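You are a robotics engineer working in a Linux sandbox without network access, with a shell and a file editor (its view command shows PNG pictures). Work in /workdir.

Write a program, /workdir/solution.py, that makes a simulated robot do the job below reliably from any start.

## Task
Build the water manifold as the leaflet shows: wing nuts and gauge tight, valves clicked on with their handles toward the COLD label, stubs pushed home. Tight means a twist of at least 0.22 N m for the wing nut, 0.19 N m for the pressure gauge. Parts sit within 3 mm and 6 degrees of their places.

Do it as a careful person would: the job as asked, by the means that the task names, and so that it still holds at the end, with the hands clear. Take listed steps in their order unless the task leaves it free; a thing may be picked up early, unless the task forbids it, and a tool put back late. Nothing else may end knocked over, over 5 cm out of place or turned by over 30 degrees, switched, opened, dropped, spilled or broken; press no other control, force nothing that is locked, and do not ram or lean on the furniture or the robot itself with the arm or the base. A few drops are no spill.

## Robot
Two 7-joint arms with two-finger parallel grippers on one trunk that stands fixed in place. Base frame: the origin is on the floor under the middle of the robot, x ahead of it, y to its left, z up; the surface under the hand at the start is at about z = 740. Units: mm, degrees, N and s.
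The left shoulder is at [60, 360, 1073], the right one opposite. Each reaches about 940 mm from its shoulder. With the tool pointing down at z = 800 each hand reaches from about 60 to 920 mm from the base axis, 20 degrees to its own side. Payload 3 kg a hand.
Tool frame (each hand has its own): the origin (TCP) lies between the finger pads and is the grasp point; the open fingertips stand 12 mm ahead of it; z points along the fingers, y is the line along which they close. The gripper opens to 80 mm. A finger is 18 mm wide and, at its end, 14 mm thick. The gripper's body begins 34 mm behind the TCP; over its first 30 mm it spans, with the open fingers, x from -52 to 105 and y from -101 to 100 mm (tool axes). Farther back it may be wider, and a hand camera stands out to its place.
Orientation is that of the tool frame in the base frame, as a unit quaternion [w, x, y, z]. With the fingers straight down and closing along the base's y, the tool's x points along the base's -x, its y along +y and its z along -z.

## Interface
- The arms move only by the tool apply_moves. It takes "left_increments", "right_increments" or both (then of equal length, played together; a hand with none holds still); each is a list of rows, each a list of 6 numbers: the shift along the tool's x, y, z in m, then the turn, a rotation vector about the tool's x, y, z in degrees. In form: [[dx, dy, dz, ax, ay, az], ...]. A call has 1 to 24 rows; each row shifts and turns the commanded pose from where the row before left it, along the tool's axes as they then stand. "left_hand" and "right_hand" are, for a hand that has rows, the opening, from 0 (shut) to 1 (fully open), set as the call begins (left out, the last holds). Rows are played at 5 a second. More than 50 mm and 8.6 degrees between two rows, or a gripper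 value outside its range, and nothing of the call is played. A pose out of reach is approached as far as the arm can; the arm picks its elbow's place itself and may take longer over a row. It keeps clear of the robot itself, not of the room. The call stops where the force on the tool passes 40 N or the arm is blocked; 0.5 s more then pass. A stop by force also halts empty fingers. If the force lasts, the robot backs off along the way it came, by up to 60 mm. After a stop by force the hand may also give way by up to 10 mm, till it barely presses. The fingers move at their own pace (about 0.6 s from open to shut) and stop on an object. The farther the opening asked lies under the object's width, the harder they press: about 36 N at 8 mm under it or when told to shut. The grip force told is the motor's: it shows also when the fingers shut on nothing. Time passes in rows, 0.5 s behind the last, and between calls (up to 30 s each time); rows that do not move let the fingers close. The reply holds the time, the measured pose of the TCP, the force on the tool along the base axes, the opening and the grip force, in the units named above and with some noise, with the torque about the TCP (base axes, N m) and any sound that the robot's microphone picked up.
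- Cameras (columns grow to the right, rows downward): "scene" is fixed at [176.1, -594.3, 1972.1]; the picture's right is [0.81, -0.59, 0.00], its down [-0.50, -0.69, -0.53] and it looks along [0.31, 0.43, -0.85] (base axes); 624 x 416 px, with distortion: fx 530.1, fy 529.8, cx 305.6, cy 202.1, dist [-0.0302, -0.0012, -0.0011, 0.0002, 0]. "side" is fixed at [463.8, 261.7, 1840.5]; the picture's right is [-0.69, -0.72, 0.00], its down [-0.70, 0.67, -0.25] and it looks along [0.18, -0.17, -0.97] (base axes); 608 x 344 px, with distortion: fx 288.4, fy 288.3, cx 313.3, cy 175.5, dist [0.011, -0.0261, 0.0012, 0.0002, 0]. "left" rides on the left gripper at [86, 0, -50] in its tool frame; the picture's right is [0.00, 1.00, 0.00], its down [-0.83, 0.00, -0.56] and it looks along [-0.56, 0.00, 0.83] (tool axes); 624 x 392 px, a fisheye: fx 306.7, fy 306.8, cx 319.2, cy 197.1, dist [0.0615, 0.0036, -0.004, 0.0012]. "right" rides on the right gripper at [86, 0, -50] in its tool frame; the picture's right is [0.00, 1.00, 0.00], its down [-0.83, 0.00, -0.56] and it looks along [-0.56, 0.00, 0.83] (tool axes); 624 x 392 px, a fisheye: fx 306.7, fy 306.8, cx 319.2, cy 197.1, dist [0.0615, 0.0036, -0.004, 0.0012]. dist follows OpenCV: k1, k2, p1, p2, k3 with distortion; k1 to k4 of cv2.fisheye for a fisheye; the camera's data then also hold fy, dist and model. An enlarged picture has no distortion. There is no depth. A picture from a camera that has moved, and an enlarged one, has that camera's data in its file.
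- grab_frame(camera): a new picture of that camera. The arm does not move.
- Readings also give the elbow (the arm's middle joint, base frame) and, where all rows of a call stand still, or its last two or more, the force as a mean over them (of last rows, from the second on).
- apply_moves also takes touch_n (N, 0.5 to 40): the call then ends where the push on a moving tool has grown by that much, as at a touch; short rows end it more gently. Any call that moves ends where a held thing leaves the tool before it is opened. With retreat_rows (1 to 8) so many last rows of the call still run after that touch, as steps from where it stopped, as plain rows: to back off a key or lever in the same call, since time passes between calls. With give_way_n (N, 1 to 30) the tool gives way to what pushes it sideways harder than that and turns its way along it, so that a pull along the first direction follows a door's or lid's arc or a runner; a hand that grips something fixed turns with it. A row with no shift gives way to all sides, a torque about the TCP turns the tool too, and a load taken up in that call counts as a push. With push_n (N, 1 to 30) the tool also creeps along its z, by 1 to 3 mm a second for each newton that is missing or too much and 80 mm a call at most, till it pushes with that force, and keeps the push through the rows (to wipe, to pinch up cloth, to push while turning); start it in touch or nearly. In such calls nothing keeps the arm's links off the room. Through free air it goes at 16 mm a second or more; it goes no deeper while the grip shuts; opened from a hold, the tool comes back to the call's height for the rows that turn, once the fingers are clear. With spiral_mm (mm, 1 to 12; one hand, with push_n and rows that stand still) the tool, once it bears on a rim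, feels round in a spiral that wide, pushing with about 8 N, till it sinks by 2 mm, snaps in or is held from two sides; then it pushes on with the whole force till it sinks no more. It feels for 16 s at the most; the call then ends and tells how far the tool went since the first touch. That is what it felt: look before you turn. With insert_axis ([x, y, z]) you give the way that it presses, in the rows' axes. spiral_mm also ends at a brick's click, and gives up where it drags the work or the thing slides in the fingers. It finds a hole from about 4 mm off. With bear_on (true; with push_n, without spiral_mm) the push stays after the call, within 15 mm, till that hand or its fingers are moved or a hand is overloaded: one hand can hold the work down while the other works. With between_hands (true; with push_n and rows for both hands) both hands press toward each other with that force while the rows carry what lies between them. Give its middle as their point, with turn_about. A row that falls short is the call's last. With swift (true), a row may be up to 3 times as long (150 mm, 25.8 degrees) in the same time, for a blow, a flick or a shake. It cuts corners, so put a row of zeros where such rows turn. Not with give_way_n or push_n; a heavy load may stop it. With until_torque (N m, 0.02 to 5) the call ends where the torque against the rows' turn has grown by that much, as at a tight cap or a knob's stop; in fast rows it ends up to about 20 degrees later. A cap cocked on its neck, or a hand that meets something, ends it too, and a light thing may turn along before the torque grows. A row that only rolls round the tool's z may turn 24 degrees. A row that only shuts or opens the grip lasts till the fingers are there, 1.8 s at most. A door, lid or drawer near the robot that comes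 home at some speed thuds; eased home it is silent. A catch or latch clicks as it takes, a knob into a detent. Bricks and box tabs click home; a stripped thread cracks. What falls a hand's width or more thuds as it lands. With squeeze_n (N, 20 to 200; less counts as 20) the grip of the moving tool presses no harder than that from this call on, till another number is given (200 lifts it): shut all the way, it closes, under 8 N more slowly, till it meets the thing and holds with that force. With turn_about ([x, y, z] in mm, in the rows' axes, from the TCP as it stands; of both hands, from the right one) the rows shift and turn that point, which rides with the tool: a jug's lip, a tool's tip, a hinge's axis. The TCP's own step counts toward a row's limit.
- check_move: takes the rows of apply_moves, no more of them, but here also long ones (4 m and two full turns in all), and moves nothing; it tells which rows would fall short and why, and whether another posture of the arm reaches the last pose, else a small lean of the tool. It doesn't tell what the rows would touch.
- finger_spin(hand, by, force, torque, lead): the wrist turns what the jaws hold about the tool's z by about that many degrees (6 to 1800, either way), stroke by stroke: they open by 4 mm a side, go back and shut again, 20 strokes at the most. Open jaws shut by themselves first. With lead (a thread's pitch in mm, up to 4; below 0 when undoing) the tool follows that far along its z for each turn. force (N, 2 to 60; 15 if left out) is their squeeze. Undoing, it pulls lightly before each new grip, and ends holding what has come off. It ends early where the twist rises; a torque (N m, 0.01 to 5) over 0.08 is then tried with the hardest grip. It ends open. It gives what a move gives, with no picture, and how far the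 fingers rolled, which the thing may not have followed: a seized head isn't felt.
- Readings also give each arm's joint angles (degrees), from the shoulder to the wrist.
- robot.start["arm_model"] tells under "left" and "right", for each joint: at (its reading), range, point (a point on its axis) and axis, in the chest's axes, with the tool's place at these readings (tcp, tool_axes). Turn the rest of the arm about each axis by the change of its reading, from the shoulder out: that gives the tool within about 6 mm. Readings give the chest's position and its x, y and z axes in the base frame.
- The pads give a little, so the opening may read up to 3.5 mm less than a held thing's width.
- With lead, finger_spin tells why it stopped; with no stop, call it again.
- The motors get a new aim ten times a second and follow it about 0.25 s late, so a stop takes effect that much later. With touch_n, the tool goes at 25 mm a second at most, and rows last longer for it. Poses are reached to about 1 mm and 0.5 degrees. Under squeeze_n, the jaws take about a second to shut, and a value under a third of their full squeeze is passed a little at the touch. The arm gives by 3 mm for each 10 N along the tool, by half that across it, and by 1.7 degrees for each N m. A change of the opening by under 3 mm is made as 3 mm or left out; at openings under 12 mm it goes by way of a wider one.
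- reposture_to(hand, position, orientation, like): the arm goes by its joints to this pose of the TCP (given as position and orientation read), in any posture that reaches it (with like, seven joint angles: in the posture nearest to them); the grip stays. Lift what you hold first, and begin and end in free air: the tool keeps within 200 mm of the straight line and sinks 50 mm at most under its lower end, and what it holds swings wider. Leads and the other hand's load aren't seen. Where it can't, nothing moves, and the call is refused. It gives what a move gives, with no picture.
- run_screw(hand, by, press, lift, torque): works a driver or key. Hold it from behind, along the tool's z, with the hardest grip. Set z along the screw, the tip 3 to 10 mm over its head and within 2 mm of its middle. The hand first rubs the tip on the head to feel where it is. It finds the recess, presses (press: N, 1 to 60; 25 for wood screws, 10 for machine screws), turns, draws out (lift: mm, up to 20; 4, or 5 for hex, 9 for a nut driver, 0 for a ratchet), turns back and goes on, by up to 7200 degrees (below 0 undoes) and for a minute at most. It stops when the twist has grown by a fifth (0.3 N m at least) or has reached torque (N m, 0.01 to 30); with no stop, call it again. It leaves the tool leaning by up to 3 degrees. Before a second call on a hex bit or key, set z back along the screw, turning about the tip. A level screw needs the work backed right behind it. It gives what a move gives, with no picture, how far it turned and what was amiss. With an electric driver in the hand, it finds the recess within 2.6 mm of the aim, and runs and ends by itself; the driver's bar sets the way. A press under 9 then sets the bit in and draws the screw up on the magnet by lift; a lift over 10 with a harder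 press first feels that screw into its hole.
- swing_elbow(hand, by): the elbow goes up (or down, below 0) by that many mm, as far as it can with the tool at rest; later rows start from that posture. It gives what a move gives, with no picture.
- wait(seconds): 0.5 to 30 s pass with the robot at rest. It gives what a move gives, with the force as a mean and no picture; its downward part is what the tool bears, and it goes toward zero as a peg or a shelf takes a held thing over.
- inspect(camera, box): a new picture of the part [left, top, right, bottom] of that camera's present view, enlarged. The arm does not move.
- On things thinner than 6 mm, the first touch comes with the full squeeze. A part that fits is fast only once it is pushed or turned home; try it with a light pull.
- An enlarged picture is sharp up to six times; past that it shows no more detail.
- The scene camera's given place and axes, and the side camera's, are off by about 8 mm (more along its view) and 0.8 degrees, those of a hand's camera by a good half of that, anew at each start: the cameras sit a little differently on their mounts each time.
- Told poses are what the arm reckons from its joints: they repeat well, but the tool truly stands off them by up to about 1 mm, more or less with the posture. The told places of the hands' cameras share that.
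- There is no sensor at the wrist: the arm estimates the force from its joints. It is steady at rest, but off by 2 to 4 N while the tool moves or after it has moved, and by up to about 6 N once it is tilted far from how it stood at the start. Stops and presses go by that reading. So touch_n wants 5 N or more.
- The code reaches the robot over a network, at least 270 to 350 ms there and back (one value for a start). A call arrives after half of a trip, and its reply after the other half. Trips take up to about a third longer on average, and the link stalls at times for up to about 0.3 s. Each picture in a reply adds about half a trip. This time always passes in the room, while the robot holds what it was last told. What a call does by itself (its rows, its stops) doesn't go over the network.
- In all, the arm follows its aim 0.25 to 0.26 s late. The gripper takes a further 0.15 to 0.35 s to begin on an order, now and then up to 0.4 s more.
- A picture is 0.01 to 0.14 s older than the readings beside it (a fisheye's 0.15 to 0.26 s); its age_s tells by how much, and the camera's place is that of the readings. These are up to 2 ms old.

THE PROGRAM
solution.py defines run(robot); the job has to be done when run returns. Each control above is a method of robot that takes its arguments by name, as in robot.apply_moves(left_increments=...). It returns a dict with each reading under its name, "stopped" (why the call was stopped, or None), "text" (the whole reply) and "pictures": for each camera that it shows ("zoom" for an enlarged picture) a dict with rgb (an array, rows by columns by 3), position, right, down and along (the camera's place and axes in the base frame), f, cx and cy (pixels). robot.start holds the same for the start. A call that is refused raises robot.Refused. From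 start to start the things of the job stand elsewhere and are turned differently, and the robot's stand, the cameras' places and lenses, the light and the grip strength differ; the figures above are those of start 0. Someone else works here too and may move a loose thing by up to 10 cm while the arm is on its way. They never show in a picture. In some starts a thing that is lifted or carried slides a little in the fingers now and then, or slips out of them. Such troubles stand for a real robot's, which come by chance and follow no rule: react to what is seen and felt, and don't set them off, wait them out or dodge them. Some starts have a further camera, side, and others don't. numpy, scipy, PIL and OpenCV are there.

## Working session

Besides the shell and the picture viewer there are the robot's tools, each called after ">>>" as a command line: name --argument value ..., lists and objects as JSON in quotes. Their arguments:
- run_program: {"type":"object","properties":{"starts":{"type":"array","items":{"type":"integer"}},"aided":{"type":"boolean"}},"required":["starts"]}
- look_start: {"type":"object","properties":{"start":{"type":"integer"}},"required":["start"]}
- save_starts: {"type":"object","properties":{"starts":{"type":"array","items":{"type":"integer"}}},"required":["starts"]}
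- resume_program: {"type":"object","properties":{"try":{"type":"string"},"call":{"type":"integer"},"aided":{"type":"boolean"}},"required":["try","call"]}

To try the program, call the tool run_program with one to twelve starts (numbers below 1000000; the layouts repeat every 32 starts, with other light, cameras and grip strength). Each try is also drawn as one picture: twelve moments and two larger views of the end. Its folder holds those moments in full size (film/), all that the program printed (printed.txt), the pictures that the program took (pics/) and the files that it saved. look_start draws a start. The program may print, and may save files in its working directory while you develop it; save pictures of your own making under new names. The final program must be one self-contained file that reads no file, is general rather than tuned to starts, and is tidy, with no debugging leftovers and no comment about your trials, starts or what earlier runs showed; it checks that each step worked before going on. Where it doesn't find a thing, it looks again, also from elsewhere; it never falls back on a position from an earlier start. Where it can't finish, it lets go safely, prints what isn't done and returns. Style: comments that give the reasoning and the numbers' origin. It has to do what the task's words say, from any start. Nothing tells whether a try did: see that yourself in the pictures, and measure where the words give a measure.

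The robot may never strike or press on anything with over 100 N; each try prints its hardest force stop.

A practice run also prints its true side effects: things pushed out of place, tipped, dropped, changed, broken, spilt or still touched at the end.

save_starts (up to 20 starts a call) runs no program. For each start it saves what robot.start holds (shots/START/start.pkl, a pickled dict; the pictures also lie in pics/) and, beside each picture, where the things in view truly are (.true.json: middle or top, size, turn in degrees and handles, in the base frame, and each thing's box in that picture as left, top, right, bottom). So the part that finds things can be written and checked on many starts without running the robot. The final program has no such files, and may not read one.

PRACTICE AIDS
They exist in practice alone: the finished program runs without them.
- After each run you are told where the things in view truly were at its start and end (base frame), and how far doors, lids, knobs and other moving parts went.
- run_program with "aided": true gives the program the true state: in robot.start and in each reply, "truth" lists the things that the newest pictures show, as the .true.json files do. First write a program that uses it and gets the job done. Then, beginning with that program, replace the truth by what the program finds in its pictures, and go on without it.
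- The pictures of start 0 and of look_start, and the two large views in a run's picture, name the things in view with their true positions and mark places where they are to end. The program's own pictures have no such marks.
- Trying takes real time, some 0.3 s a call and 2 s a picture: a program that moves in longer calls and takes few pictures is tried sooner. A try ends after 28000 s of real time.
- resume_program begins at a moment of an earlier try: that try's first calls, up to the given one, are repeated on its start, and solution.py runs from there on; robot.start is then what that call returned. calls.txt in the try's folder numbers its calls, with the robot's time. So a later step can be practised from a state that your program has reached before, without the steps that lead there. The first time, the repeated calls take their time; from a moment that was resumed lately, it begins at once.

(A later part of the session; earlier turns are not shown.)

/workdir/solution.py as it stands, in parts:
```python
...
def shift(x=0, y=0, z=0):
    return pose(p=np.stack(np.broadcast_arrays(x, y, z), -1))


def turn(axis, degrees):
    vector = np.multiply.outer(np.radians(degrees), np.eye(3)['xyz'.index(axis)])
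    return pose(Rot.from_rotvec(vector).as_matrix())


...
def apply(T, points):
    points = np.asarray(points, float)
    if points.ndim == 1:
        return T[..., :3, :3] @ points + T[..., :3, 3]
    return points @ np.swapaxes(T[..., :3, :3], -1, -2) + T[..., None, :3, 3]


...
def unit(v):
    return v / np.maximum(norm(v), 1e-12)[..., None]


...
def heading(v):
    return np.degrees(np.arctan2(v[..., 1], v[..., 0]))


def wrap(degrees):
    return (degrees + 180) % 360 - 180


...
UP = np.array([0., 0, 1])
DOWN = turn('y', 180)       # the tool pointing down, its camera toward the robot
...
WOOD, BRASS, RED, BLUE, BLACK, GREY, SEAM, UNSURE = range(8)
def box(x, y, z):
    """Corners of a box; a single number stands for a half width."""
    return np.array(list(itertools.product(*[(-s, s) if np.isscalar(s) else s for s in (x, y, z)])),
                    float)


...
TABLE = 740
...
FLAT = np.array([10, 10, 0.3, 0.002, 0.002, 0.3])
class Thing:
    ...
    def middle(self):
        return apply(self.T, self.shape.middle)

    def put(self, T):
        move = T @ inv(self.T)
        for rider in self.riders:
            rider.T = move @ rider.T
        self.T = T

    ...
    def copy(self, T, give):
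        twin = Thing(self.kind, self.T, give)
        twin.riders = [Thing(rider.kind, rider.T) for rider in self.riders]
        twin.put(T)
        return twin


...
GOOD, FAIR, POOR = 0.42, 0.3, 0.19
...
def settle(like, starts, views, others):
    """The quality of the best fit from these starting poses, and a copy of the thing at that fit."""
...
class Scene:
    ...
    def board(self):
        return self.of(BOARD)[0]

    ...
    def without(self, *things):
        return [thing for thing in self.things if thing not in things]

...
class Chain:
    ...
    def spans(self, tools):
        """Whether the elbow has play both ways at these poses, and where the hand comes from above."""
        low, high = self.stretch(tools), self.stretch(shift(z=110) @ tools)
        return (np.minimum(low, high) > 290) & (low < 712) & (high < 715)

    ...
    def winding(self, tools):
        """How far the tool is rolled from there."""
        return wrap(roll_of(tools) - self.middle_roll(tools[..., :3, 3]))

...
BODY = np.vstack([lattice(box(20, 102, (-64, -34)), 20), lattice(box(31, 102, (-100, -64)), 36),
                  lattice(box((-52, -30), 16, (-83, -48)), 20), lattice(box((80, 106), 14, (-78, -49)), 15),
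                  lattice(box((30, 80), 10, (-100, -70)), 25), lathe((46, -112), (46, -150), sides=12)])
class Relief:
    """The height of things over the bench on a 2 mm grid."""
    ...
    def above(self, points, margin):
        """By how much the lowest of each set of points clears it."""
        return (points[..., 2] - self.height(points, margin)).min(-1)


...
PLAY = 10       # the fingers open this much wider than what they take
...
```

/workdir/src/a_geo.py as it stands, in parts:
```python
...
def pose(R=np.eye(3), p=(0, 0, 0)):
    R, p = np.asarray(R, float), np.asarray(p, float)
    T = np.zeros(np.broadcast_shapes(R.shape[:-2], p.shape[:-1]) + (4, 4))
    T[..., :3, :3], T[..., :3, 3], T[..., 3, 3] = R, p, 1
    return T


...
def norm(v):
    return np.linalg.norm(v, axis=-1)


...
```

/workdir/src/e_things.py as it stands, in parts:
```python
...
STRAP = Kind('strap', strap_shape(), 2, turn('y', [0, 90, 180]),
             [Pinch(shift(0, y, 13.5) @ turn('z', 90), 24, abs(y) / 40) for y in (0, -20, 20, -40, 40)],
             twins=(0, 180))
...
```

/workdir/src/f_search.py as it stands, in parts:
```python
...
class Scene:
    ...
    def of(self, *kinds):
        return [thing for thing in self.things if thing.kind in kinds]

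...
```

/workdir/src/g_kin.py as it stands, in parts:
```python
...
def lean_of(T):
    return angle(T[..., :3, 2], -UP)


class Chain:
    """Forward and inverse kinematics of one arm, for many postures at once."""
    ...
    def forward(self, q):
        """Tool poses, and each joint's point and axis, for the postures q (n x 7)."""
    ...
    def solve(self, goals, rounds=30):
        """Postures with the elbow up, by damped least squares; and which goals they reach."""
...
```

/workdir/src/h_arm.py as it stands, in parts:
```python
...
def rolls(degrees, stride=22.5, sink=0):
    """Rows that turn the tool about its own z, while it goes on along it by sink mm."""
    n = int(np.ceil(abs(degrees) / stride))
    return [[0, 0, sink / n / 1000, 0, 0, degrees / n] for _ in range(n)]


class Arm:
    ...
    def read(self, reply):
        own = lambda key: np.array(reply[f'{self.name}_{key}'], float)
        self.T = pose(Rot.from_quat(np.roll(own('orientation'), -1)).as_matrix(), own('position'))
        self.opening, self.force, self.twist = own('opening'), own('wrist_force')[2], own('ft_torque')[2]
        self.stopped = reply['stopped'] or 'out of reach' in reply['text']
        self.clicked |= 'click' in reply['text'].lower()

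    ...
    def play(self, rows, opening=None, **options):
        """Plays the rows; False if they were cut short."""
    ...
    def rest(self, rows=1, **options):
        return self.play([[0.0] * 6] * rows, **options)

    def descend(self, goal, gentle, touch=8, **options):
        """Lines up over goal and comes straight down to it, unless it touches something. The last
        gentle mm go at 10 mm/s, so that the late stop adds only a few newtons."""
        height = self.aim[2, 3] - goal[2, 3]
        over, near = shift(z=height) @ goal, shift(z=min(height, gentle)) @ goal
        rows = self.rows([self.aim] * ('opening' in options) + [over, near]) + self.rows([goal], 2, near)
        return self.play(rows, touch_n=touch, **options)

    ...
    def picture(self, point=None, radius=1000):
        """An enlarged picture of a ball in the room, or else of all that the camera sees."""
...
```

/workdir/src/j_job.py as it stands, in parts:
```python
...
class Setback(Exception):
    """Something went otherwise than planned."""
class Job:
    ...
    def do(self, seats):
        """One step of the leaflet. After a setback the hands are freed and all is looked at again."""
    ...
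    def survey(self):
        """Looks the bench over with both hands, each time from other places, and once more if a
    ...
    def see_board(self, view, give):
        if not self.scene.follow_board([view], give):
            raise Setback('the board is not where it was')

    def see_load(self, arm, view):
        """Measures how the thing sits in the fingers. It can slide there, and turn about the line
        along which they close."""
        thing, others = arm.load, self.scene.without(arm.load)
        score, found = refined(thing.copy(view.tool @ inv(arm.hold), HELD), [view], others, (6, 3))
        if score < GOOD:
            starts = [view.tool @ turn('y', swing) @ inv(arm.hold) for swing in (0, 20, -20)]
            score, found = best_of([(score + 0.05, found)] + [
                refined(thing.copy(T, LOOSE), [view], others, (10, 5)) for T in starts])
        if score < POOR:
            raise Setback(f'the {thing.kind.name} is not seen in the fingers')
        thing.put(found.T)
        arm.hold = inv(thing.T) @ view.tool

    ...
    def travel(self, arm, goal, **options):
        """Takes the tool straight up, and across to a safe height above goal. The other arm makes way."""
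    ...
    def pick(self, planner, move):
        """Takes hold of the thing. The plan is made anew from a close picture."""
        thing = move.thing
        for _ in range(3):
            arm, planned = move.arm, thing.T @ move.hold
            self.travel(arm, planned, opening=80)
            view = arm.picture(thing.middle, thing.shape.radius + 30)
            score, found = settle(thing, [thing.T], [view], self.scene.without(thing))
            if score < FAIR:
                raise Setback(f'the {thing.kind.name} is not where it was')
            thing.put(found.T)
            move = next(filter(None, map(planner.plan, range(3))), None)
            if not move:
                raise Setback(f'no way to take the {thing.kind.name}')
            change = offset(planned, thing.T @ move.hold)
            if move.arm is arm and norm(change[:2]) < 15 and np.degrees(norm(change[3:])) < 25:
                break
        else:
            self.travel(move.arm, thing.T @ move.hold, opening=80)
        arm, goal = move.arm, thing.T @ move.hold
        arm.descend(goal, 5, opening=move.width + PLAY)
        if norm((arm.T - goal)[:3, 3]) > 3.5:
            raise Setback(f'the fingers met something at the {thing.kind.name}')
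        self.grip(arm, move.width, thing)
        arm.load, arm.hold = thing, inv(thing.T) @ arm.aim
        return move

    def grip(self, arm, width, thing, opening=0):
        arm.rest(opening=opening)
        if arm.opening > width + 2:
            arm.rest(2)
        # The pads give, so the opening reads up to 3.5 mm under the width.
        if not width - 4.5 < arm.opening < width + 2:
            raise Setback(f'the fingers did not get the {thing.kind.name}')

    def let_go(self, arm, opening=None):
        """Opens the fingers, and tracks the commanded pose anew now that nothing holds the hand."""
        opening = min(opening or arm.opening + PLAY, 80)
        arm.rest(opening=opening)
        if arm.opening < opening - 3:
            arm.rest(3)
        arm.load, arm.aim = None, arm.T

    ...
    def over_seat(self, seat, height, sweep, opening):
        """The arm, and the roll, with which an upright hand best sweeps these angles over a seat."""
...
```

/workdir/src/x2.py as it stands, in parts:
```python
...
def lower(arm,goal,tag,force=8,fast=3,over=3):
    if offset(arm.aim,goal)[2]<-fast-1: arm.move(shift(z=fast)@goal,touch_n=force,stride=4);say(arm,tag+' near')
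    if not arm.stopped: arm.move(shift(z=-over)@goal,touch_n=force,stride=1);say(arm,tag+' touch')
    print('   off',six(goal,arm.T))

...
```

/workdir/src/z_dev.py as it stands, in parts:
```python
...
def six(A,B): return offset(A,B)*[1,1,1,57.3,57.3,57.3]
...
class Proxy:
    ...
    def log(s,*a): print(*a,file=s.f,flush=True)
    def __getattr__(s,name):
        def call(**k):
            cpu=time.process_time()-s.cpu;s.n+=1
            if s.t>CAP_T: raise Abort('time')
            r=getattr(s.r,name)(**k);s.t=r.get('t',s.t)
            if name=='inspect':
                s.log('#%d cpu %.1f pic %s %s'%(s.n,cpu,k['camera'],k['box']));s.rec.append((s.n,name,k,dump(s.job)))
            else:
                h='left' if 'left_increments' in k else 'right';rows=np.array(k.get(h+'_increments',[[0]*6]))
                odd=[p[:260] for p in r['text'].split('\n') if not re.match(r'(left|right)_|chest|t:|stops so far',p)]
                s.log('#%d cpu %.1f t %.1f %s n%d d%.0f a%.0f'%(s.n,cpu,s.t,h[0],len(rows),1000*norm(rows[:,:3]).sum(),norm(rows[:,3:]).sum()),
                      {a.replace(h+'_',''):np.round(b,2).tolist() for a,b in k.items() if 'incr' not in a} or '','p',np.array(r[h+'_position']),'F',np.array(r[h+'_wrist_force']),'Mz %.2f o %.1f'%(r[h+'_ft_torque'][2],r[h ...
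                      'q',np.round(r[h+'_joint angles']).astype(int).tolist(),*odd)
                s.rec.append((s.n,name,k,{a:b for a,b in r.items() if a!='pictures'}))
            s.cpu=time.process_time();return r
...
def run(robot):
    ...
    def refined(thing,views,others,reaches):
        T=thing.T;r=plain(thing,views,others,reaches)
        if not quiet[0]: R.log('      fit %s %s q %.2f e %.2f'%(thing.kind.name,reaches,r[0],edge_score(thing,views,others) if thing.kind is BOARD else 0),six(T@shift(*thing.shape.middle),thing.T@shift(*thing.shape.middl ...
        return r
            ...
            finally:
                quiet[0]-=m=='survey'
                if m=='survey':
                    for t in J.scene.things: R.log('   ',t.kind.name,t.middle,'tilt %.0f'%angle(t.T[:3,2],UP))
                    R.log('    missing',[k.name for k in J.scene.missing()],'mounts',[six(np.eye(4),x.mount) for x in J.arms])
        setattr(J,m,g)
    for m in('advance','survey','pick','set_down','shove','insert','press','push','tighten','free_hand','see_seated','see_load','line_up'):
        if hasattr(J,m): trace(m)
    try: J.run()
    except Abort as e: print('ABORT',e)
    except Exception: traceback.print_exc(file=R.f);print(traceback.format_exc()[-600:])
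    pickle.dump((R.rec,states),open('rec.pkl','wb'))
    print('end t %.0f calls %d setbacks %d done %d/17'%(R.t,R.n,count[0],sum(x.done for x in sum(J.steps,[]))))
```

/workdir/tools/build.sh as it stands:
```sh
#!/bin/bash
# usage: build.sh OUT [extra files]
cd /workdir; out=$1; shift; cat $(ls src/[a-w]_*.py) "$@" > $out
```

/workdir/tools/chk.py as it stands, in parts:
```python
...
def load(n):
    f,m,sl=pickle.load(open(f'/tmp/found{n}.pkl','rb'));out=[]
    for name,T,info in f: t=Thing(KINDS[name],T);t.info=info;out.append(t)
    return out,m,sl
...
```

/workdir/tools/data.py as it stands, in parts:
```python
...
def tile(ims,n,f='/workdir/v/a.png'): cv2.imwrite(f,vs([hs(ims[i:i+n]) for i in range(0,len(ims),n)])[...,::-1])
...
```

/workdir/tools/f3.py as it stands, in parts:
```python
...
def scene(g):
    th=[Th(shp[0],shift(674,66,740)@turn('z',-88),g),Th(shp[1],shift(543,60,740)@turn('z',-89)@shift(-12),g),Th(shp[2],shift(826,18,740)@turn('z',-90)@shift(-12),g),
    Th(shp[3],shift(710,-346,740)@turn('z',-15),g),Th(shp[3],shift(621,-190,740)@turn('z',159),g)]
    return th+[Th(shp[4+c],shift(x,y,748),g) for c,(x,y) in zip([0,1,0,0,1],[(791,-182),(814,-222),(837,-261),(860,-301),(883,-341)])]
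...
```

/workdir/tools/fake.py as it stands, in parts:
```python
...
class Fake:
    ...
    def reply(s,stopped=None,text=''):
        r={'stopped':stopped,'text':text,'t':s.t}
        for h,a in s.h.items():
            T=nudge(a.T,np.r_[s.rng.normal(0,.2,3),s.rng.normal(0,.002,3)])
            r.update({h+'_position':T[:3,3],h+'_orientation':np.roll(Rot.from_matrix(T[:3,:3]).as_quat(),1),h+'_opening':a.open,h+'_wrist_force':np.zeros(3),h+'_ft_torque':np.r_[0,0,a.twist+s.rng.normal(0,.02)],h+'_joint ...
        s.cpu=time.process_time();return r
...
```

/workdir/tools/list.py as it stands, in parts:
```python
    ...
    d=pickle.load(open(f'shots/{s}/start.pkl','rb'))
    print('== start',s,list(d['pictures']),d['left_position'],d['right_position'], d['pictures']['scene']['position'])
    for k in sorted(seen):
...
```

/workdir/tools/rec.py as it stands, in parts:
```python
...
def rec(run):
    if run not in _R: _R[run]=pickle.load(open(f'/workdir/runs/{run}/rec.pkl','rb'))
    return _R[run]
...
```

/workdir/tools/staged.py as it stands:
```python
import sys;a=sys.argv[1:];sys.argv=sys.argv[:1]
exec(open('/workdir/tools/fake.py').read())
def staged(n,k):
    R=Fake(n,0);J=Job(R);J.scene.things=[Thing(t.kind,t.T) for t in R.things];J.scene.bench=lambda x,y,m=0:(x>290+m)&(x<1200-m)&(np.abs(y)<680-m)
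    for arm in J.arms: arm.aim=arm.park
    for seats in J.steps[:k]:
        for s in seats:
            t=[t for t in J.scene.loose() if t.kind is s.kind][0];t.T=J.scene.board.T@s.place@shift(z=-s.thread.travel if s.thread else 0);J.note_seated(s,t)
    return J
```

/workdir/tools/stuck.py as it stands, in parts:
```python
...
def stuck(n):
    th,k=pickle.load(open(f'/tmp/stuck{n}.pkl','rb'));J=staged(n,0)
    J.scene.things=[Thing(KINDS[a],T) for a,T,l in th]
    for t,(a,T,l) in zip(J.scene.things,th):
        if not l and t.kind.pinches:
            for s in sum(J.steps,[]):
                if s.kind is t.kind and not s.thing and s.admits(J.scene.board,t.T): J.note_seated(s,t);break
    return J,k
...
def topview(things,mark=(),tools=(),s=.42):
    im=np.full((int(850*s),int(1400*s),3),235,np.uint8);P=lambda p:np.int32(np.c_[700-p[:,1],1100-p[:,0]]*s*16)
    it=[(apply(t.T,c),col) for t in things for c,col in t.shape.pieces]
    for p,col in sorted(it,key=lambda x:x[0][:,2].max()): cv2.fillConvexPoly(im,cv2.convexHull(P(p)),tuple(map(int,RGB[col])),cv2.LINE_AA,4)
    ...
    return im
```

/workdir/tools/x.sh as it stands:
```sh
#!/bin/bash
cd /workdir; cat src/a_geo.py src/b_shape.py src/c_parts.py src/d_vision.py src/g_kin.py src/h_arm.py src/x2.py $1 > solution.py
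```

```bash
cd /workdir && cat > /tmp/q1.py <<'E'
exec(open('/workdir/tools/rec.py').read())
import matplotlib;matplotlib.use('Agg')
E
python3 -c "import matplotlib" 2>&1; cat > /tmp/q1.py <<'E'
exec(open('/workdir/tools/rec.py').read())
for run in ['027_start0','027_start5']:
    R,S=rec(run);st=pickle.load(open(f'/workdir/runs/{run}/start.pkl','rb'));ch={h:Chain(st,h) for h in('left','right')}
    last={h:np.zeros(3) for h in ch}
    print(run)
    for n,name,k,r in R:
        if name!='apply_moves': continue
        h='left' if 'left_increments' in k else 'right';p=np.array(r[h+'_position'])
        if norm(p-last[h])<150: continue
        last[h]=p;T=pose(Rot.from_quat(np.roll(r[h+'_orientation'],-1)).as_matrix(),p);q,ok=ch[h].solve(T[None]);e=ch[h].forward(q)[1][0,3]
        if h=='right': print(n,h[0],p.round(),'lean %.0f'%lean_of(T),np.round(r[h+'_joint angles']).astype(int),'my',np.degrees(q[0]).round().astype(int),'de',(np.array(r[h+'_elbow'])-e).round())
E
python3 /tmp/q1.py | cut -c1-190 | head -90
```

```text
Traceback (most recent call last):
  File "<string>", line 1, in <module>
    import matplotlib
ModuleNotFoundError: No module named 'matplotlib'
027_start0
1 r [ 420. -560. 1050.] lean 0 [-11 -23 -17 145  -8  58 -23] my [-20 -23  -9 145  -4  57 -26] de [ -8. -18.  -2.]
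18 r [ 601. -224. 1067.] lean 8 [  9   3   3 116   9  63  78] my [  7   3   5 116   9  63  78] de [-0.  0.  0.]
24 r [ 806. -463. 1079.] lean 16 [ -13   28    7   82   -5   54 -175] my [  -6   28   -2   82    1   53 -178] de [ -1. -15.  -1.]
26 r [ 420. -560. 1052.] lean 0 [-25 -22  -4 145  -2  58 -28] my [-20 -23  -9 145  -4  58 -26] de [ 6. 11.  1.]
48 r [ 497. -420. 1088.] lean 30 [-16   0   9 113  -3  96  -6] my [ -4   0  -2 113  -3  96  -6] de [-0.  0.  0.]
50 r [ 551. -180. 1068.] lean 8 [ -4  -2  22 121   9  65  66] my [ 11  -2   7 121   9  64  66] de [ 0.  3. -0.]
56 r [ 760. -444. 1080.] lean 16 [ -20   23   19   90  -22   59 -121] my [  -1   22   -4   91  -12   57 -126] de [ -1. -32.  -2.]
58 r [ 419. -561. 1052.] lean 0 [-38 -23   8 145   4  57 -32] my [-20 -23  -9 145  -4  57 -26] de [19. 33.  0.]
84 r [ 620. -190.  830.] lean 20 [-10  29  25 127  17  17 -73] my [  0  27  16 126  28  19 -81] de [  6. -25.  -3.]
88 r [667. 187. 852.] lean 20 [ 55  60 -17  65   1  42  45] my [ 42  59   3  64 -23  44  55] de [-30.  30.  -3.]
96 r [ 709. -346.  827.] lean 0 [ -1  36   2 104  -2  39 -72] my [  1  36   0 104   0  39 -73] de [-0. -6.  0.]
100 r [680. -55. 850.] lean 0 [   5   44   25   92  -23   49 -144] my [  21   40    6   93   -5   47 -153] de [ 21. -45. -10.]
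108 r [ 508. -405.  825.] lean 0 [ -35   15   26  146  -17   22 -172] my [  -4   13   -1  147    1   20 -185] de [ -5. -44.  -3.]
112 r [450. -18. 829.] lean 0 [   1   26   37  132  -30   31 -148] my [  31   20   10  133   -7   27 -164] de [ 43. -52. -12.]
117 r [ 446. -506. 1028.] lean 0 [-45 -22  24 147  10  54 -52] my [-14 -21  -6 147  -3  54 -42] de [24. 59. -4.]
201 r [ 512. -289.  829.] lean 0 [-31  17  36 144 -25  24 -27] my [  7  13   2 145  -2  22 -43] de [  8. -57.  -6.]
207 r [ 419. -560. 1050.] lean 0 [-56 -25  26 145  12  58 -39] my [-20 -23  -9 146  -4  57 -25] de [43. 70. -5.]
225 r [ 571. -310. 1067.] lean 8 [-41  -3  45 120   8  68  38] my [  1  -2   2 120   6  68  40] de [-0. 10.  0.]
227 r [ 722. -220. 1078.] lean 14 [-17  43  47  65 -24  97  24] my [ 9 35  4 65  1 94 12] de [ 18. -61. -19.]
229 r [ 483. -234. 1078.] lean 14 [-44 -22  58 128  11  76 -38] my [ 14 -11   5 128  -5  76 -24] de [-24.  91. -16.]
231 r [ 764. -568. 1079.] lean 16 [-42  40  44  71 -43  79 -90] my [  -8   32   -7   73  -12   71 -103] de [-12. -80. -18.]
233 r [ 420. -561. 1050.] lean 0 [-69 -28  38 144  20  60 -45] my [-20 -23  -9 145  -4  57 -26] de [ 63. 101. -14.]
249 r [ 601. -223. 1068.] lean 8 [-56   7  70 116   1  63  83] my [  7   3   5 116   9  63  78] de [  7. -32.  -2.]
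255 r [ 807. -461. 1080.] lean 16 [ -56   64   86   77  -72   79 -149] my [  -6   29   -2   81    1   54 -178] de [   7. -164. -104.]
257 r [ 605. -219.  834.] lean 42 [-35  65  58  88 -26  89  40] my [ 5 44  4 89 15 86 13] de [  11. -148.  -76.]
027_start5
1 r [ 420. -560. 1050.] lean 0 [-11 -23 -18 145  -8  58 -23] my [-20 -23  -9 145  -4  57 -26] de [ -9. -17.  -2.]
18 r [ 603. -222. 1068.] lean 8 [  9   3   2 115   9  63  78] my [  7   3   5 115   9  63  78] de [-0.  1. -0.]
24 r [ 806. -462. 1079.] lean 16 [ -13   29    7   82   -5   54 -175] my [  -6   28   -2   82    1   53 -178] de [ -1. -15.  -1.]
26 r [749. -46. 829.] lean 5 [ 24  54   0  73   6  51 -70] my [ 19  54   7  73  -1  51 -67] de [-6. 16.  1.]
28 r [ 420. -560. 1050.] lean 0 [ -3 -25 -25 145 -12  58 -19] my [-20 -23  -9 146  -4  57 -25] de [-17. -36.  -5.]
42 r [ 497. -420. 1086.] lean 30 [  8   0 -14 114  -3  96  -6] my [ -4   0  -2 114  -3  96  -6] de [-0. -0. -0.]
44 r [ 554. -179. 1068.] lean 8 [ 17  -2   0 121   9  64  67] my [ 11  -2   7 121   9  65  66] de [ 0. -1. -1.]
50 r [ 762. -442. 1082.] lean 16 [  -1   22   -3   90  -13   57 -126] my [  -1   22   -4   90  -12   57 -126] de [-0. -1. -0.]
52 r [ 420. -560. 1050.] lean 0 [-13 -23 -15 145  -7  57 -23] my [-20 -23  -9 145  -4  57 -26] de [ -6. -12.  -1.]
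78 r [ 851. -475.  828.] lean 15 [-12  66   1  52  15  61 -86] my [-12  65   3  52  14  60 -85] de [ 0.  2. -1.]
82 r [616.  79. 854.] lean 14 [  20   52   23   73  -10   68 -138] my [  28   51   11   73    0   68 -143] de [ 15. -20.  -7.]
90 r [ 483. -261.  830.] lean 25 [ 28  12 -19 148 -88  11 -57] my [ 20  11 -11 148 -89  13 -56] de [-1.  8. -0.]
103 r [ 615. -167.  850.] lean 1 [   0   27   19  119  -15   37 -150] my [  15   26    4  119   -4   36 -158] de [ 11. -33.  -3.]
111 r [ 589. -503.  829.] lean 5 [ -18   24    2  126    7   32 -116] my [ -14   24   -2  126   10   32 -118] de [-3. -8. -0.]
115 r [ 524. -343.  831.] lean 10 [ -19   17   20  137   -6   37 -164] my [   1   16    1  137    3   37 -171] de [  0. -31.  -2.]
120 r [ 421. -561. 1049.] lean 0 [-40 -22  11 145   5  57 -33] my [-20 -22  -9 145  -4  57 -26] de [22. 38. -0.]
196 r [ 851. -253.  829.] lean 20 [  2  57  11  72 -32  40  59] my [ 12  56  -4  73 -15  37  51] de [  5. -35.  -3.]
200 r [ 539. -341.  830.] lean 15 [ -6  15   3 145 -49  10  75] my [ 13  15 -14 146 -36   7  65] de [  1. -28.  -1.]
209 r [ 620. -166.  856.] lean 40 [  -5   52   29   77   -9   94 -156] my [  12   48    6   77    6   93 -165] de [ 14. -51. -12.]
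286 r [ 420. -561. 1049.] lean 0 [-12 -23 -16 145  -7  58 -23] my [-20 -22  -9 145  -4  57 -26] de [ -8. -15.  -2.]
355 r [379.  -8. 832.] lean 46 [ 35  24  26 131 -67  64 -28] my [ 53  22   7 132 -61  58 -30] de [ 33. -18.  -5.]
367 r [ 420. -560. 1050.] lean 0 [-47 -23  18 145   8  58 -35] my [-20 -23  -9 145  -4  57 -25] de [30. 53. -2.]
383 r [ 573. -308. 1068.] lean 8 [-31  -2  34 120   7  68  39] my [  2  -2   2 120   6  68  40] de [-0.  6. -1.]
385 r [ 722. -221. 1078.] lean 14 [-13  40  39  65 -19  95  22] my [ 9 34  4 66  1 93 12] de [ 14. -50. -13.]
387 r [ 484. -236. 1078.] lean 13 [-32 -17  47 128   6  75 -33] my [ 13 -11   5 128  -5  75 -24] de [-17.  60.  -7.]
389 r [ 765. -566. 1080.] lean 16 [-35  36  34  72 -36  76 -93] my [  -8   32   -7   73  -13   70 -103] de [-10. -62. -10.]
391 r [ 421. -559. 1050.] lean 0 [-56 -25  26 145  12  58 -38] my [-20 -22  -9 145  -4  57 -25] de [41. 70. -5.]
433 r [398. 142. 835.] lean 0 [ 13  40  44 113 -40  44   2] my [ 43  30  13 115 -10  36 -17] de [ 76. -56. -30.]
437 r [570. -21. 924.] lean 0 [  5  24  30 113 -16  47  75] my [ 25  21   9 113  -4  46  67] de [ 23. -34.  -6.]
454 r [ 421. -561. 1047.] lean 0 [-61 -25  30 145  15  58 -41] my [-20 -22  -9 145  -4  57 -26] de [47. 78. -7.]
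507 r [ 602. -222. 1068.] lean 8 [-39   5  52 115   5  63  81] my [  7   3   5 115   9  63  78] de [  4. -16.  -1.]
513 r [ 807. -461. 1078.] lean 16 [ -55   59   81   77  -66   75 -150] my [  -6   29   -2   82    0   54 -178] de [   2. -156.  -88.]
515 r [ 421. -560. 1050.] lean 0 [-145   43  122  142  -38   69    2] my [-20 -22  -9 145  -4  57 -26] de [ -63. -166.  -62.]
527 r [ 499. -421. 1087.] lean 30 [-112   -1  105  113   -2   96   -7] my [ -4   0  -2 113  -3  96  -6] de [-0.  5.  0.]
529 r [ 551. -179. 1067.] lean 8 [-102    4  121  122    4   63   70] my [ 11  -2   7 121   8  64  67] de [  7. -20.  -1.]
535 r [ 762. -444. 1078.] lean 16 [-145  -31  131   90   13   58 -141] my [  -1   22   -4   90  -12   58 -126] de [ 10.  77. -17.]
537 r [ 421. -560. 1050.] lean 0 [-148   40  125  143  -35   67   -1] my [-20 -22  -9 145  -4  57 -26] de [ -59. -149.  -51.]
```

```bash
cd /workdir && python3 - <<'E'
import pickle,numpy as np
np.set_printoptions(precision=3,suppress=True,linewidth=170)
s=pickle.load(open('shots/0/start.pkl','rb'))
for h in('left','right'):
    m=s['arm_model'][h]
    for k in m: print(h,k,np.array(m[k]))
E
grep -rn "reposture" runs/*/calls.txt | head -20
```

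```text
left at [ 16.   -12.22   6.23 131.63   1.49  60.56  21.29]
left range [[-164.  164.]
 [ -99.   99.]
 [-164.  164.]
 [   6.  174.]
 [-164.  164.]
 [ -33.  179.]
 [-209.  119.]]
left point [[ 60.  360.    0. ]
 [ 60.  360.    0. ]
 [ -4.3 378.4 308.8]
 [ 70.3 347.7 326.2]
 [418.7 209.3 209.1]
 [418.7 209.3 209.1]
 [500.6 177.3 102.1]]
left axis [[ 0.     0.    -1.   ]
 [ 0.276  0.961  0.   ]
 [ 0.203 -0.058 -0.977]
 [ 0.376  0.926  0.023]
 [-0.811  0.317  0.492]
 [ 0.364  0.931  0.   ]
 [ 0.    -0.001  1.   ]]
left slides [False False False False False False False]
left tcp [500.6 177.3   2.1]
left tool_axes [[-1.     0.001  0.   ]
 [ 0.001  1.     0.001]
 [-0.     0.001 -1.   ]]
right at [  5.76  -5.11   4.31 133.44   0.49  51.64   9.8 ]
right range [[-164.  164.]
 [ -99.   99.]
 [-164.  164.]
 [   6.  174.]
 [-164.  164.]
 [ -33.  179.]
 [-209.  119.]]
right point [[  60.  -360.     0. ]
 [  60.  -360.     0. ]
 [  32.  -362.8  314.7]
 [ 112.9 -348.4  322.1]
 [ 460.1 -288.1  148.6]
 [ 460.1 -288.1  148.6]
 [ 546.8 -273.2   41.6]]
right axis [[ 0.     0.     1.   ]
 [-0.1    0.995  0.   ]
 [-0.089 -0.009  0.996]
 [-0.174  0.985 -0.007]
 [ 0.773  0.133 -0.62 ]
 [-0.169  0.986  0.   ]
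 [ 0.     0.    -1.   ]]
right slides [False False False False False False False]
right tcp [ 546.9 -273.2  -58.4]
right tool_axes [[-1.     0.001 -0.   ]
 [ 0.001  1.     0.   ]
 [ 0.     0.    -1.   ]]
runs/006_start2/calls.txt:1:1 2.4 s reposture_to
runs/006_start2/calls.txt:3:3 6.5 s reposture_to
runs/006_start2/calls.txt:6:6 11.3 s reposture_to
runs/006_start2/calls.txt:9:9 15.8 s reposture_to
runs/006_start2/calls.txt:12:12 22.2 s reposture_to
runs/006_start2/calls.txt:15:15 26.5 s reposture_to
runs/006_start2/calls.txt:18:18 30.3 s reposture_to
runs/006_start2/calls.txt:21:21 34.5 s reposture_to
runs/006_start2/calls.txt:24:24 40.7 s reposture_to
runs/006_start2/calls.txt:27:27 46.6 s reposture_to
runs/006_start2/calls.txt:30:30 50.6 s reposture_to
runs/006_start2/calls.txt:33:33 57.1 s reposture_to
runs/006_start2/calls.txt:36:36 61.7 s reposture_to
runs/006_start2/calls.txt:39:39 65.4 s reposture_to
runs/006_start2/calls.txt:42:42 71.0 s reposture_to
runs/006_start2/calls.txt:44:44 75.5 s reposture_to
runs/006_start2/calls.txt:47:47 80.6 s reposture_to
runs/007_start0/calls.txt:1:1 1.9 s reposture_to
runs/007_start0/calls.txt:2:2 3.8 s reposture_to
runs/007_start0/calls.txt:4:4 7.5 s reposture_to
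```

```bash
cd /workdir && for r in 0 5 44 45; do echo "--- $r"; grep -n -B3 "left the tool" runs/027_start$r/log.txt | sed -E "s/(left|right) joints allow a turn about the tool's z of: \[[^]]*\]//; s/ q \[[^]]*\]//" | cut -c1-230; grep "SETBACK" runs/027_start$r/log.txt; done; cat runs/027_start0/printed.txt | head -30
```

```text
--- 0
60-#29 cpu 0.5 t 95.7 l n7 d75 a0 {'touch_n': 8, 'hand': 0.48} p [542.7  72.5 754.7] F [-0.5 -0.6 -1.1] Mz 0.17 o 37.8 
61-#30 cpu 0.0 t 97.2 l n1 d0 a0 {'hand': 0.0} p [542.8  72.4 754.9] F [ 0.  -0.5 -1.1] Mz -0.01 o 27.8 
62-== insert @30 t 97 left cold manifold at [542.7  60.7 762. ] lean 0/0 to [632.9  64.6 764.1] cold manifold cost 2.3
63:#31 cpu 0.0 t 98.8 l n7 d171 a2  p [552.6  71.6 828.8] F [-1.5 -0.2 -0.9] Mz -0.19 o 0.0  stopped in row 4 (left hand): the held thing left the tool; the commanded pose is now the measured one
--
365-#203 cpu 0.3 t 488.6 r n7 d77 a0 {'touch_n': 8, 'hand': 0.67} p [ 512.5 -291.   753.8] F [-0.5  2.2 -1.7] Mz -0.02 o 53.8 
366-#204 cpu 0.0 t 490.6 r n1 d0 a0 {'hand': 0.0} p [ 512.4 -291.   753.6] F [-0.4  2.1 -1.7] Mz -0.04 o 42.2 
367-== set_down @204 t 491 right wing nut at [ 516.4 -285.2  749.4] lean 0/0 to [ 563.7 -199.8  748.9] bench cost 11.5
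368:#205 cpu 0.0 t 492.9 r n7 d161 a16  p [ 558.3 -216.7  827.7] F [0.5 3.  0.1] Mz -0.01 o 32.3  stopped in row 7 (right hand): the held thing left the tool; the commanded pose is now the measured one
!! SETBACK the left hand was stopped on its way
!! SETBACK the right hand was stopped on its way
!! SETBACK no way to bring the wing nut at the inlet end
!! SETBACK no way to take the wing nut
--- 5
!! SETBACK the cold manifold is not where it was
!! SETBACK the blue valve is not where it was
!! SETBACK the cold valve 3 does not sit right
!! SETBACK the hot valve 1 does not sit right
--- 44
766-#427 cpu 0.6 t 988.1 l n7 d75 a1 {'touch_n': 8, 'hand': 0.42} p [480.3 186.3 756.2] F [0.2 1.9 2.2] Mz -0.03 o 33.7 
767-#428 cpu 0.0 t 989.5 l n1 d0 a0 {'hand': 0.0} p [480.4 186.3 756.1] F [0.6 2.4 2.3] Mz -0.02 o 23.5 
768-== set_down @428 t 990 left blue valve at [482.3 161.9 751.1] lean 47/45 to [434.5   1.  740.2] bench cost 11.2
769:#429 cpu 0.0 t 994.0 l n24 d254 a172  p [449.   64.4 865. ] F [-2.9  4.   0.2] Mz 0.15 o 0.0  stopped in row 19 (left hand): the held thing left the tool; the commanded pose is now the measured one
!! SETBACK the fingers met something at the strap
!! SETBACK the fingers met something at the wing nut
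!! SETBACK the left hand was stopped on its way
!! SETBACK the cold valve 2 does not sit right
--- 45
671-#384 cpu 0.5 t 910.8 l n7 d73 a0 {'touch_n': 8, 'hand': 0.42} p [655.2 151.9 761.7] F [ 1.3 -1.1  0.6] Mz -0.14 o 33.8 
672-#385 cpu 0.0 t 912.2 l n1 d0 a0 {'hand': 0.0} p [655.3 151.8 761.4] F [ 0.7 -1.2  0.6] Mz -0.18 o 23.3 
673-== set_down @385 t 912 left blue valve at [635.4 149.9 751.7] lean 47/45 to [764.5 119.  740.2] bench cost 12.5
674:#386 cpu 0.0 t 913.7 l n19 d187 a120  p [655.4 151.8 834.8] F [ 0.7 -0.5 -0.8] Mz -0.13 o 0.0  stopped in row 3 (left hand): the held thing left the tool; the commanded pose is now the measured one
!! SETBACK the left hand was stopped on its way
!! SETBACK no way to bring the cold valve 3
!! SETBACK no way to bring the cold valve 3
!! SETBACK no way to take the blue valve
at call 31 t 99 Setback: the left hand was stopped on its way
at call 205 t 493 Setback: the right hand was stopped on its way
at call 232 t 538 Setback: no way to bring the wing nut at the inlet end
at call 259 t 612 ABORT no way to take the wing nut
end t 612 calls 259 setbacks 4 done 5/17
```

```bash
cd /workdir && cat > /tmp/tv.py <<'E'
import sys;sys.argv=sys.argv[:1]
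exec(open('/workdir/tools/stuck.py').read())
ims=[]
for n in (9,10,18,25,27,21):
    J=staged(n,0);im=topview(J.scene.things,J.scene.of(STRAP),s=.42);cv2.putText(im,str(n),(5,20),0,.7,(0,0,0),2);ims.append(im)
tile(ims,2)
E
python3 /tmp/tv.py
```

```text
(no output)
```

View /workdir/v/a.png

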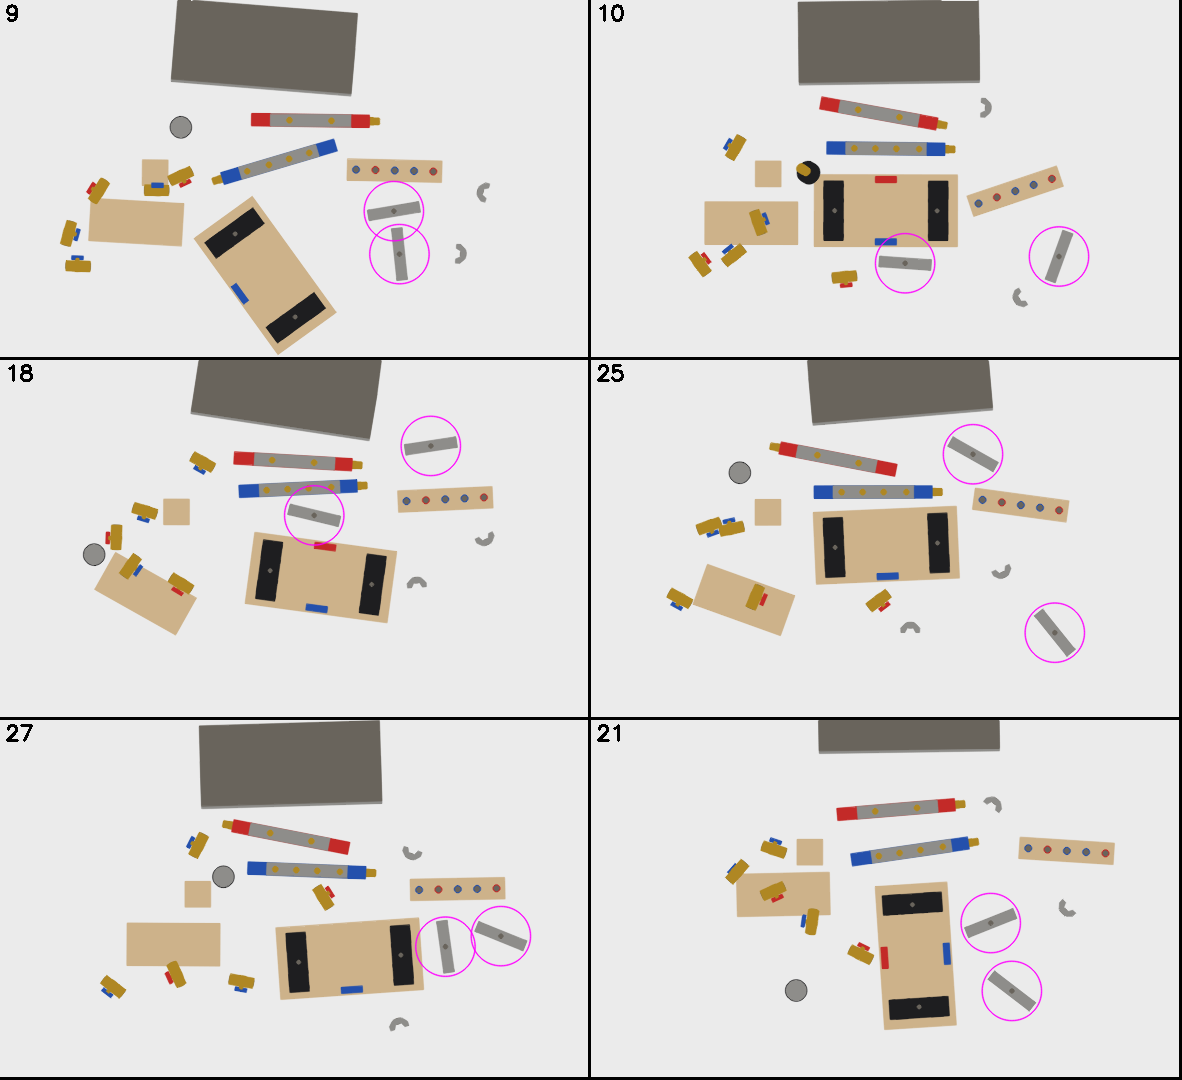

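```bash
cd /workdir && python3 - <<'E'
import re
p='src/h_arm.py';s=open(p).read()
s=s.replace("self.clicked |= 'click' in reply['text'].lower()","self.clicked |= any(sound in reply['text'] for sound in ('click', 'snap'))")
open(p,'w').write(s)
p='src/j_job.py';s=open(p).read()
s=s.replace('''        """Opens the fingers, and tracks the commanded pose anew now that nothing holds the hand."""\n''','')
s=s.replace("arm.load, arm.aim = None, arm.T","arm.load = None")
s=s.replace('''        arm.descend(goal, 5, opening=move.width + PLAY)
        if norm((arm.T - goal)[:3, 3]) > 3.5:''','''        if not arm.descend(goal, 5, opening=move.width + PLAY) and arm.T[2, 3] > goal[2, 3] + 3:''')
s=s.replace("if score < FAIR:\n                raise Setback(f'the {thing.kind.name} is not where","if score < POOR:\n                raise Setback(f'the {thing.kind.name} is not where")
open(p,'w').write(s)
p='src/z_dev.py';s=open(p).read()
s=s.replace("    try: J.run()","    try: experiment(J,R) if 'experiment' in globals() else J.run()")
s=s.replace("h='left' if 'left_increments' in k else 'right';","h=k.get('hand') or ('left' if 'left_increments' in k else 'right');")
s=s.replace("{a.replace(h+'_',''):np.round(b,2).tolist() for a,b in k.items() if 'incr' not in a} or ''","{a.replace(h+'_',''):np.round(b,2).tolist() for a,b in k.items() if 'incr' not in a and a!='hand'} or ''")
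s=s.replace("s.log('#%d cpu %.1f t %.1f %s n%d","s.log('#%d cpu %.1f t %.1f '+name*(name!='apply_moves')+'%s n%d".replace("'#%d cpu %.1f t %.1f '+name*(name!='apply_moves')+'%s n%d","('#%d cpu %.1f t %.1f '+name*(name!='apply_moves')+'%s n%d"))
s=s.replace("d%.0f a%.0f'%(s.n,","d%.0f a%.0f')%(s.n,")
open(p,'w').write(s)
E
cat > /tmp/exp1.py <<'E'


def experiment(J,R):
    n=[k for k in (0,5,10,18) if np.allclose(pickle.load(open(f'/workdir/shots/{k}/start.pkl','rb'))['left_position'],R.start['left_position'],atol=2)][0]
    J.survey();L,Rt=J.arms
    def swing(arm):
        r=R.swing_elbow(hand=arm.name,by=150);arm.read(r);R.log('   swing off aim',six(arm.aim,arm.T),r[arm.name+'_elbow'])
    def refind(arm,t,moved=np.zeros(3)):
        T0=t.T;v=arm.picture(t.middle+moved/2,t.shape.radius+70)
        sc,f=settle(t,[shift(*moved*k)@T0 for k in (1,.5,0,.75,.25)],[v],J.scene.without(t));t.put(f.T)
        m='   %s q %.2f moved %s asked %s'%(t.kind.name,sc,six(T0,t.T),moved);R.log(m);print(m)
    if n in (10,18):
        swing(Rt);swing(L)
        arm=Rt;t=min(J.scene.of(STRAP),key=lambda t:t.middle[1])
        out=unit((t.middle-arm.chain.point[0])*[1,1,0])
        plans=[(0,4,-1,60,50),(0,8,1,50,50),(35,6,-1,40,50),(0,6,1,30,0)] if n==10 else [(40,6,-1,40,50),(40,12,-1,20,50),(40,4,1,30,0)]
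        for lean,force,sign,d,op in plans:
            yaw=heading(t.T[:3,0]);yaw+=180*(abs(wrap(yaw-heading(out)))>90)
            tool=lambda:shift(*t.T[:2,3],TABLE+16)@turn('z',yaw)@turn('y',-lean)@DOWN
            def goal():
                T=tool();low=apply(T,box(9,1,12));low=low[low[:,2]<low[:,2].min()+.1].mean(0);return shift(*(T[:3,3]-low))@T
            J.travel(arm,goal(),opening=op);refind(arm,t);swing(arm)
            arm.descend(shift(z=-3)@goal(),10,touch=5);arm.rest(3)
            move=sign*d*np.r_[np.cos(np.radians(yaw)),np.sin(np.radians(yaw)),0]
            arm.rest(3,push_n=force,insert_axis=(-arm.aim[2,:3]).tolist())
            for k in range(2): arm.move(shift(*move/2)@arm.aim,stride=6,push_n=force,insert_axis=(-arm.aim[2,:3]).tolist())
            arm.move(shift(z=15)@arm.aim);J.travel(arm,arm.aim,opening=80);print(lean,force,op,end='');refind(arm,t,move)
        return
    col=BLUE if n==0 else RED
    k=0 if col is BLUE else 3
    J.do([J.steps[0][col==RED]])
    for arm in J.arms: swing(arm)
    seat=J.steps[4][k];J.do([seat]);t=seat.thing
    def look(tag):
        arm,roll=J.over_seat(seat,50,[0],PLAY)
        for r in (60,-60):
            T=shift(*t.middle)@turn('z',heading(J.scene.board.T[:3,0])+90+r)@DOWN
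            a=min(J.arms,key=lambda a:abs(a.chain.winding(T))+1000*(not a.chain.spans(T)))
            if abs(a.chain.winding(T))>135: continue
            J.travel(a,shift(z=50)@T,opening=80);v=a.picture(t.middle,70);J.see_board(v,FLAT)
            sc,f=refined(t.copy(t.T,np.array([.7,.7,3,.03,.03,.3])),[v],J.scene.without(t),(5,2));print(tag,'q %.2f'%sc,six(J.scene.board.T@seat.place,f.T))
    look('seated')
    arm,roll=J.over_seat(seat,50,[-20,20],34);T=shift(*t.T[:3,3]+50*UP)@turn('z',roll)@DOWN
    J.travel(arm,T,opening=34);swing(arm);arm.descend(T,5);J.grip(arm,24,t);arm.rest(3)
    for _ in range(4): arm.play(rolls(3))
    arm.rest(3);J.let_go(arm);arm.rest(3);J.travel(arm,arm.aim);look('turned')
    J.do([J.steps[5][k]])
    if n==5: J.do([J.steps[4][4]]);J.do([J.steps[5][4]])
    for arm in J.arms: J.travel(arm,arm.park)
E
tools/build.sh solution.py src/z_dev.py /tmp/exp1.py && python3 -c "import ast;ast.parse(open('solution.py').read())" && grep -n "s.log(('#" src/z_dev.py | cut -c1-250
```

```text
24:                s.log(('#%d cpu %.1f t %.1f '+name*(name!='apply_moves')+'%s n%d d%.0f a%.0f')%(s.n,cpu,s.t,h[0],len(rows),1000*norm(rows[:,:3]).sum(),norm(rows[:,3:]).sum()),
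```

```bash
cd /workdir && python3 - <<'E'
p='/tmp/exp1.py';s=open(p).read()
s=s.replace("(35,6,-1,40,50)","(-30,6,-1,40,50)")
s=s.replace("@turn('z',yaw)@turn('y',-lean)@DOWN","@turn('z',yaw+180*(lean>0))@turn('y',abs(lean))@DOWN")
s=s.replace("[(40,6,-1,40,50),(40,12,-1,20,50),(40,4,1,30,0)]","[(25,6,-1,40,50),(25,12,-1,20,50),(35,4,1,40,0)]")
s=s.replace("t=min(J.scene.of(STRAP),key=lambda t:t.middle[1])","t=min(J.scene.of(STRAP),key=lambda t:t.middle[1])")
open(p,'w').write(s)
E
tools/build.sh solution.py src/z_dev.py /tmp/exp1.py; cat > /tmp/t.py <<'E'
import sys;sys.argv=sys.argv[:1]
exec(open('/workdir/tools/stuck.py').read())
for n in (10,18):
    J=staged(n,0);arm=J.arms[1];t=min(J.scene.of(STRAP),key=lambda t:t.middle[1]);out=unit((t.middle-arm.chain.point[0])*[1,1,0])
    yaw=heading(t.T[:3,0]);yaw+=180*(abs(wrap(yaw-heading(out)))>90)
    for lean in(0,-30,25,35):
        T=shift(*t.T[:2,3],770)@turn('z',yaw+180*(lean>0))@turn('y',abs(lean))@DOWN
        q,ok=arm.chain.solve(T[None]);print(n,t.middle,lean,np.degrees(q).round(),ok,Relief(J.scene.without(t)).above(apply(T,BODY),6))
E
python3 /tmp/t.py
```

```text
10 [ 490.35 -413.2   749.92] 0 [[ -6.  21.  -1. 148.   2.  11. -79.]] [ True] 64.0
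10 [ 490.35 -413.2   749.92] -30 [[  9.  24.  -9. 138. -43.  37. -31.]] [ True] 45.569219381653056
10 [ 490.35 -413.2   749.92] 25 [[-23.  22.  14. 143.  62.  22.  40.]] [ True] 51.52662416724286
10 [ 490.35 -413.2   749.92] 35 [[-25.  23.  11. 141.  70.  33.  29.]] [ True] 39.493323435617185
18 [ 896.46 -324.69  748.35] 0 [[ 2. 86.  0. 21. -0. 72. -6.]] [False] 45.70001220703125
18 [ 896.46 -324.69  748.35] -30 [[  3.  87.  -1.  15.  -1. 106.  -6.]] [False] 45.569219381653056
18 [ 896.46 -324.69  748.35] 25 [[   1.   69.    2.   62.    2.   24. -189.]] [ True] 51.52662416724286
18 [ 896.46 -324.69  748.35] 35 [[  -1.   68.    5.   69.    3.    8. -192.]] [ True] 31.486097118465977
```

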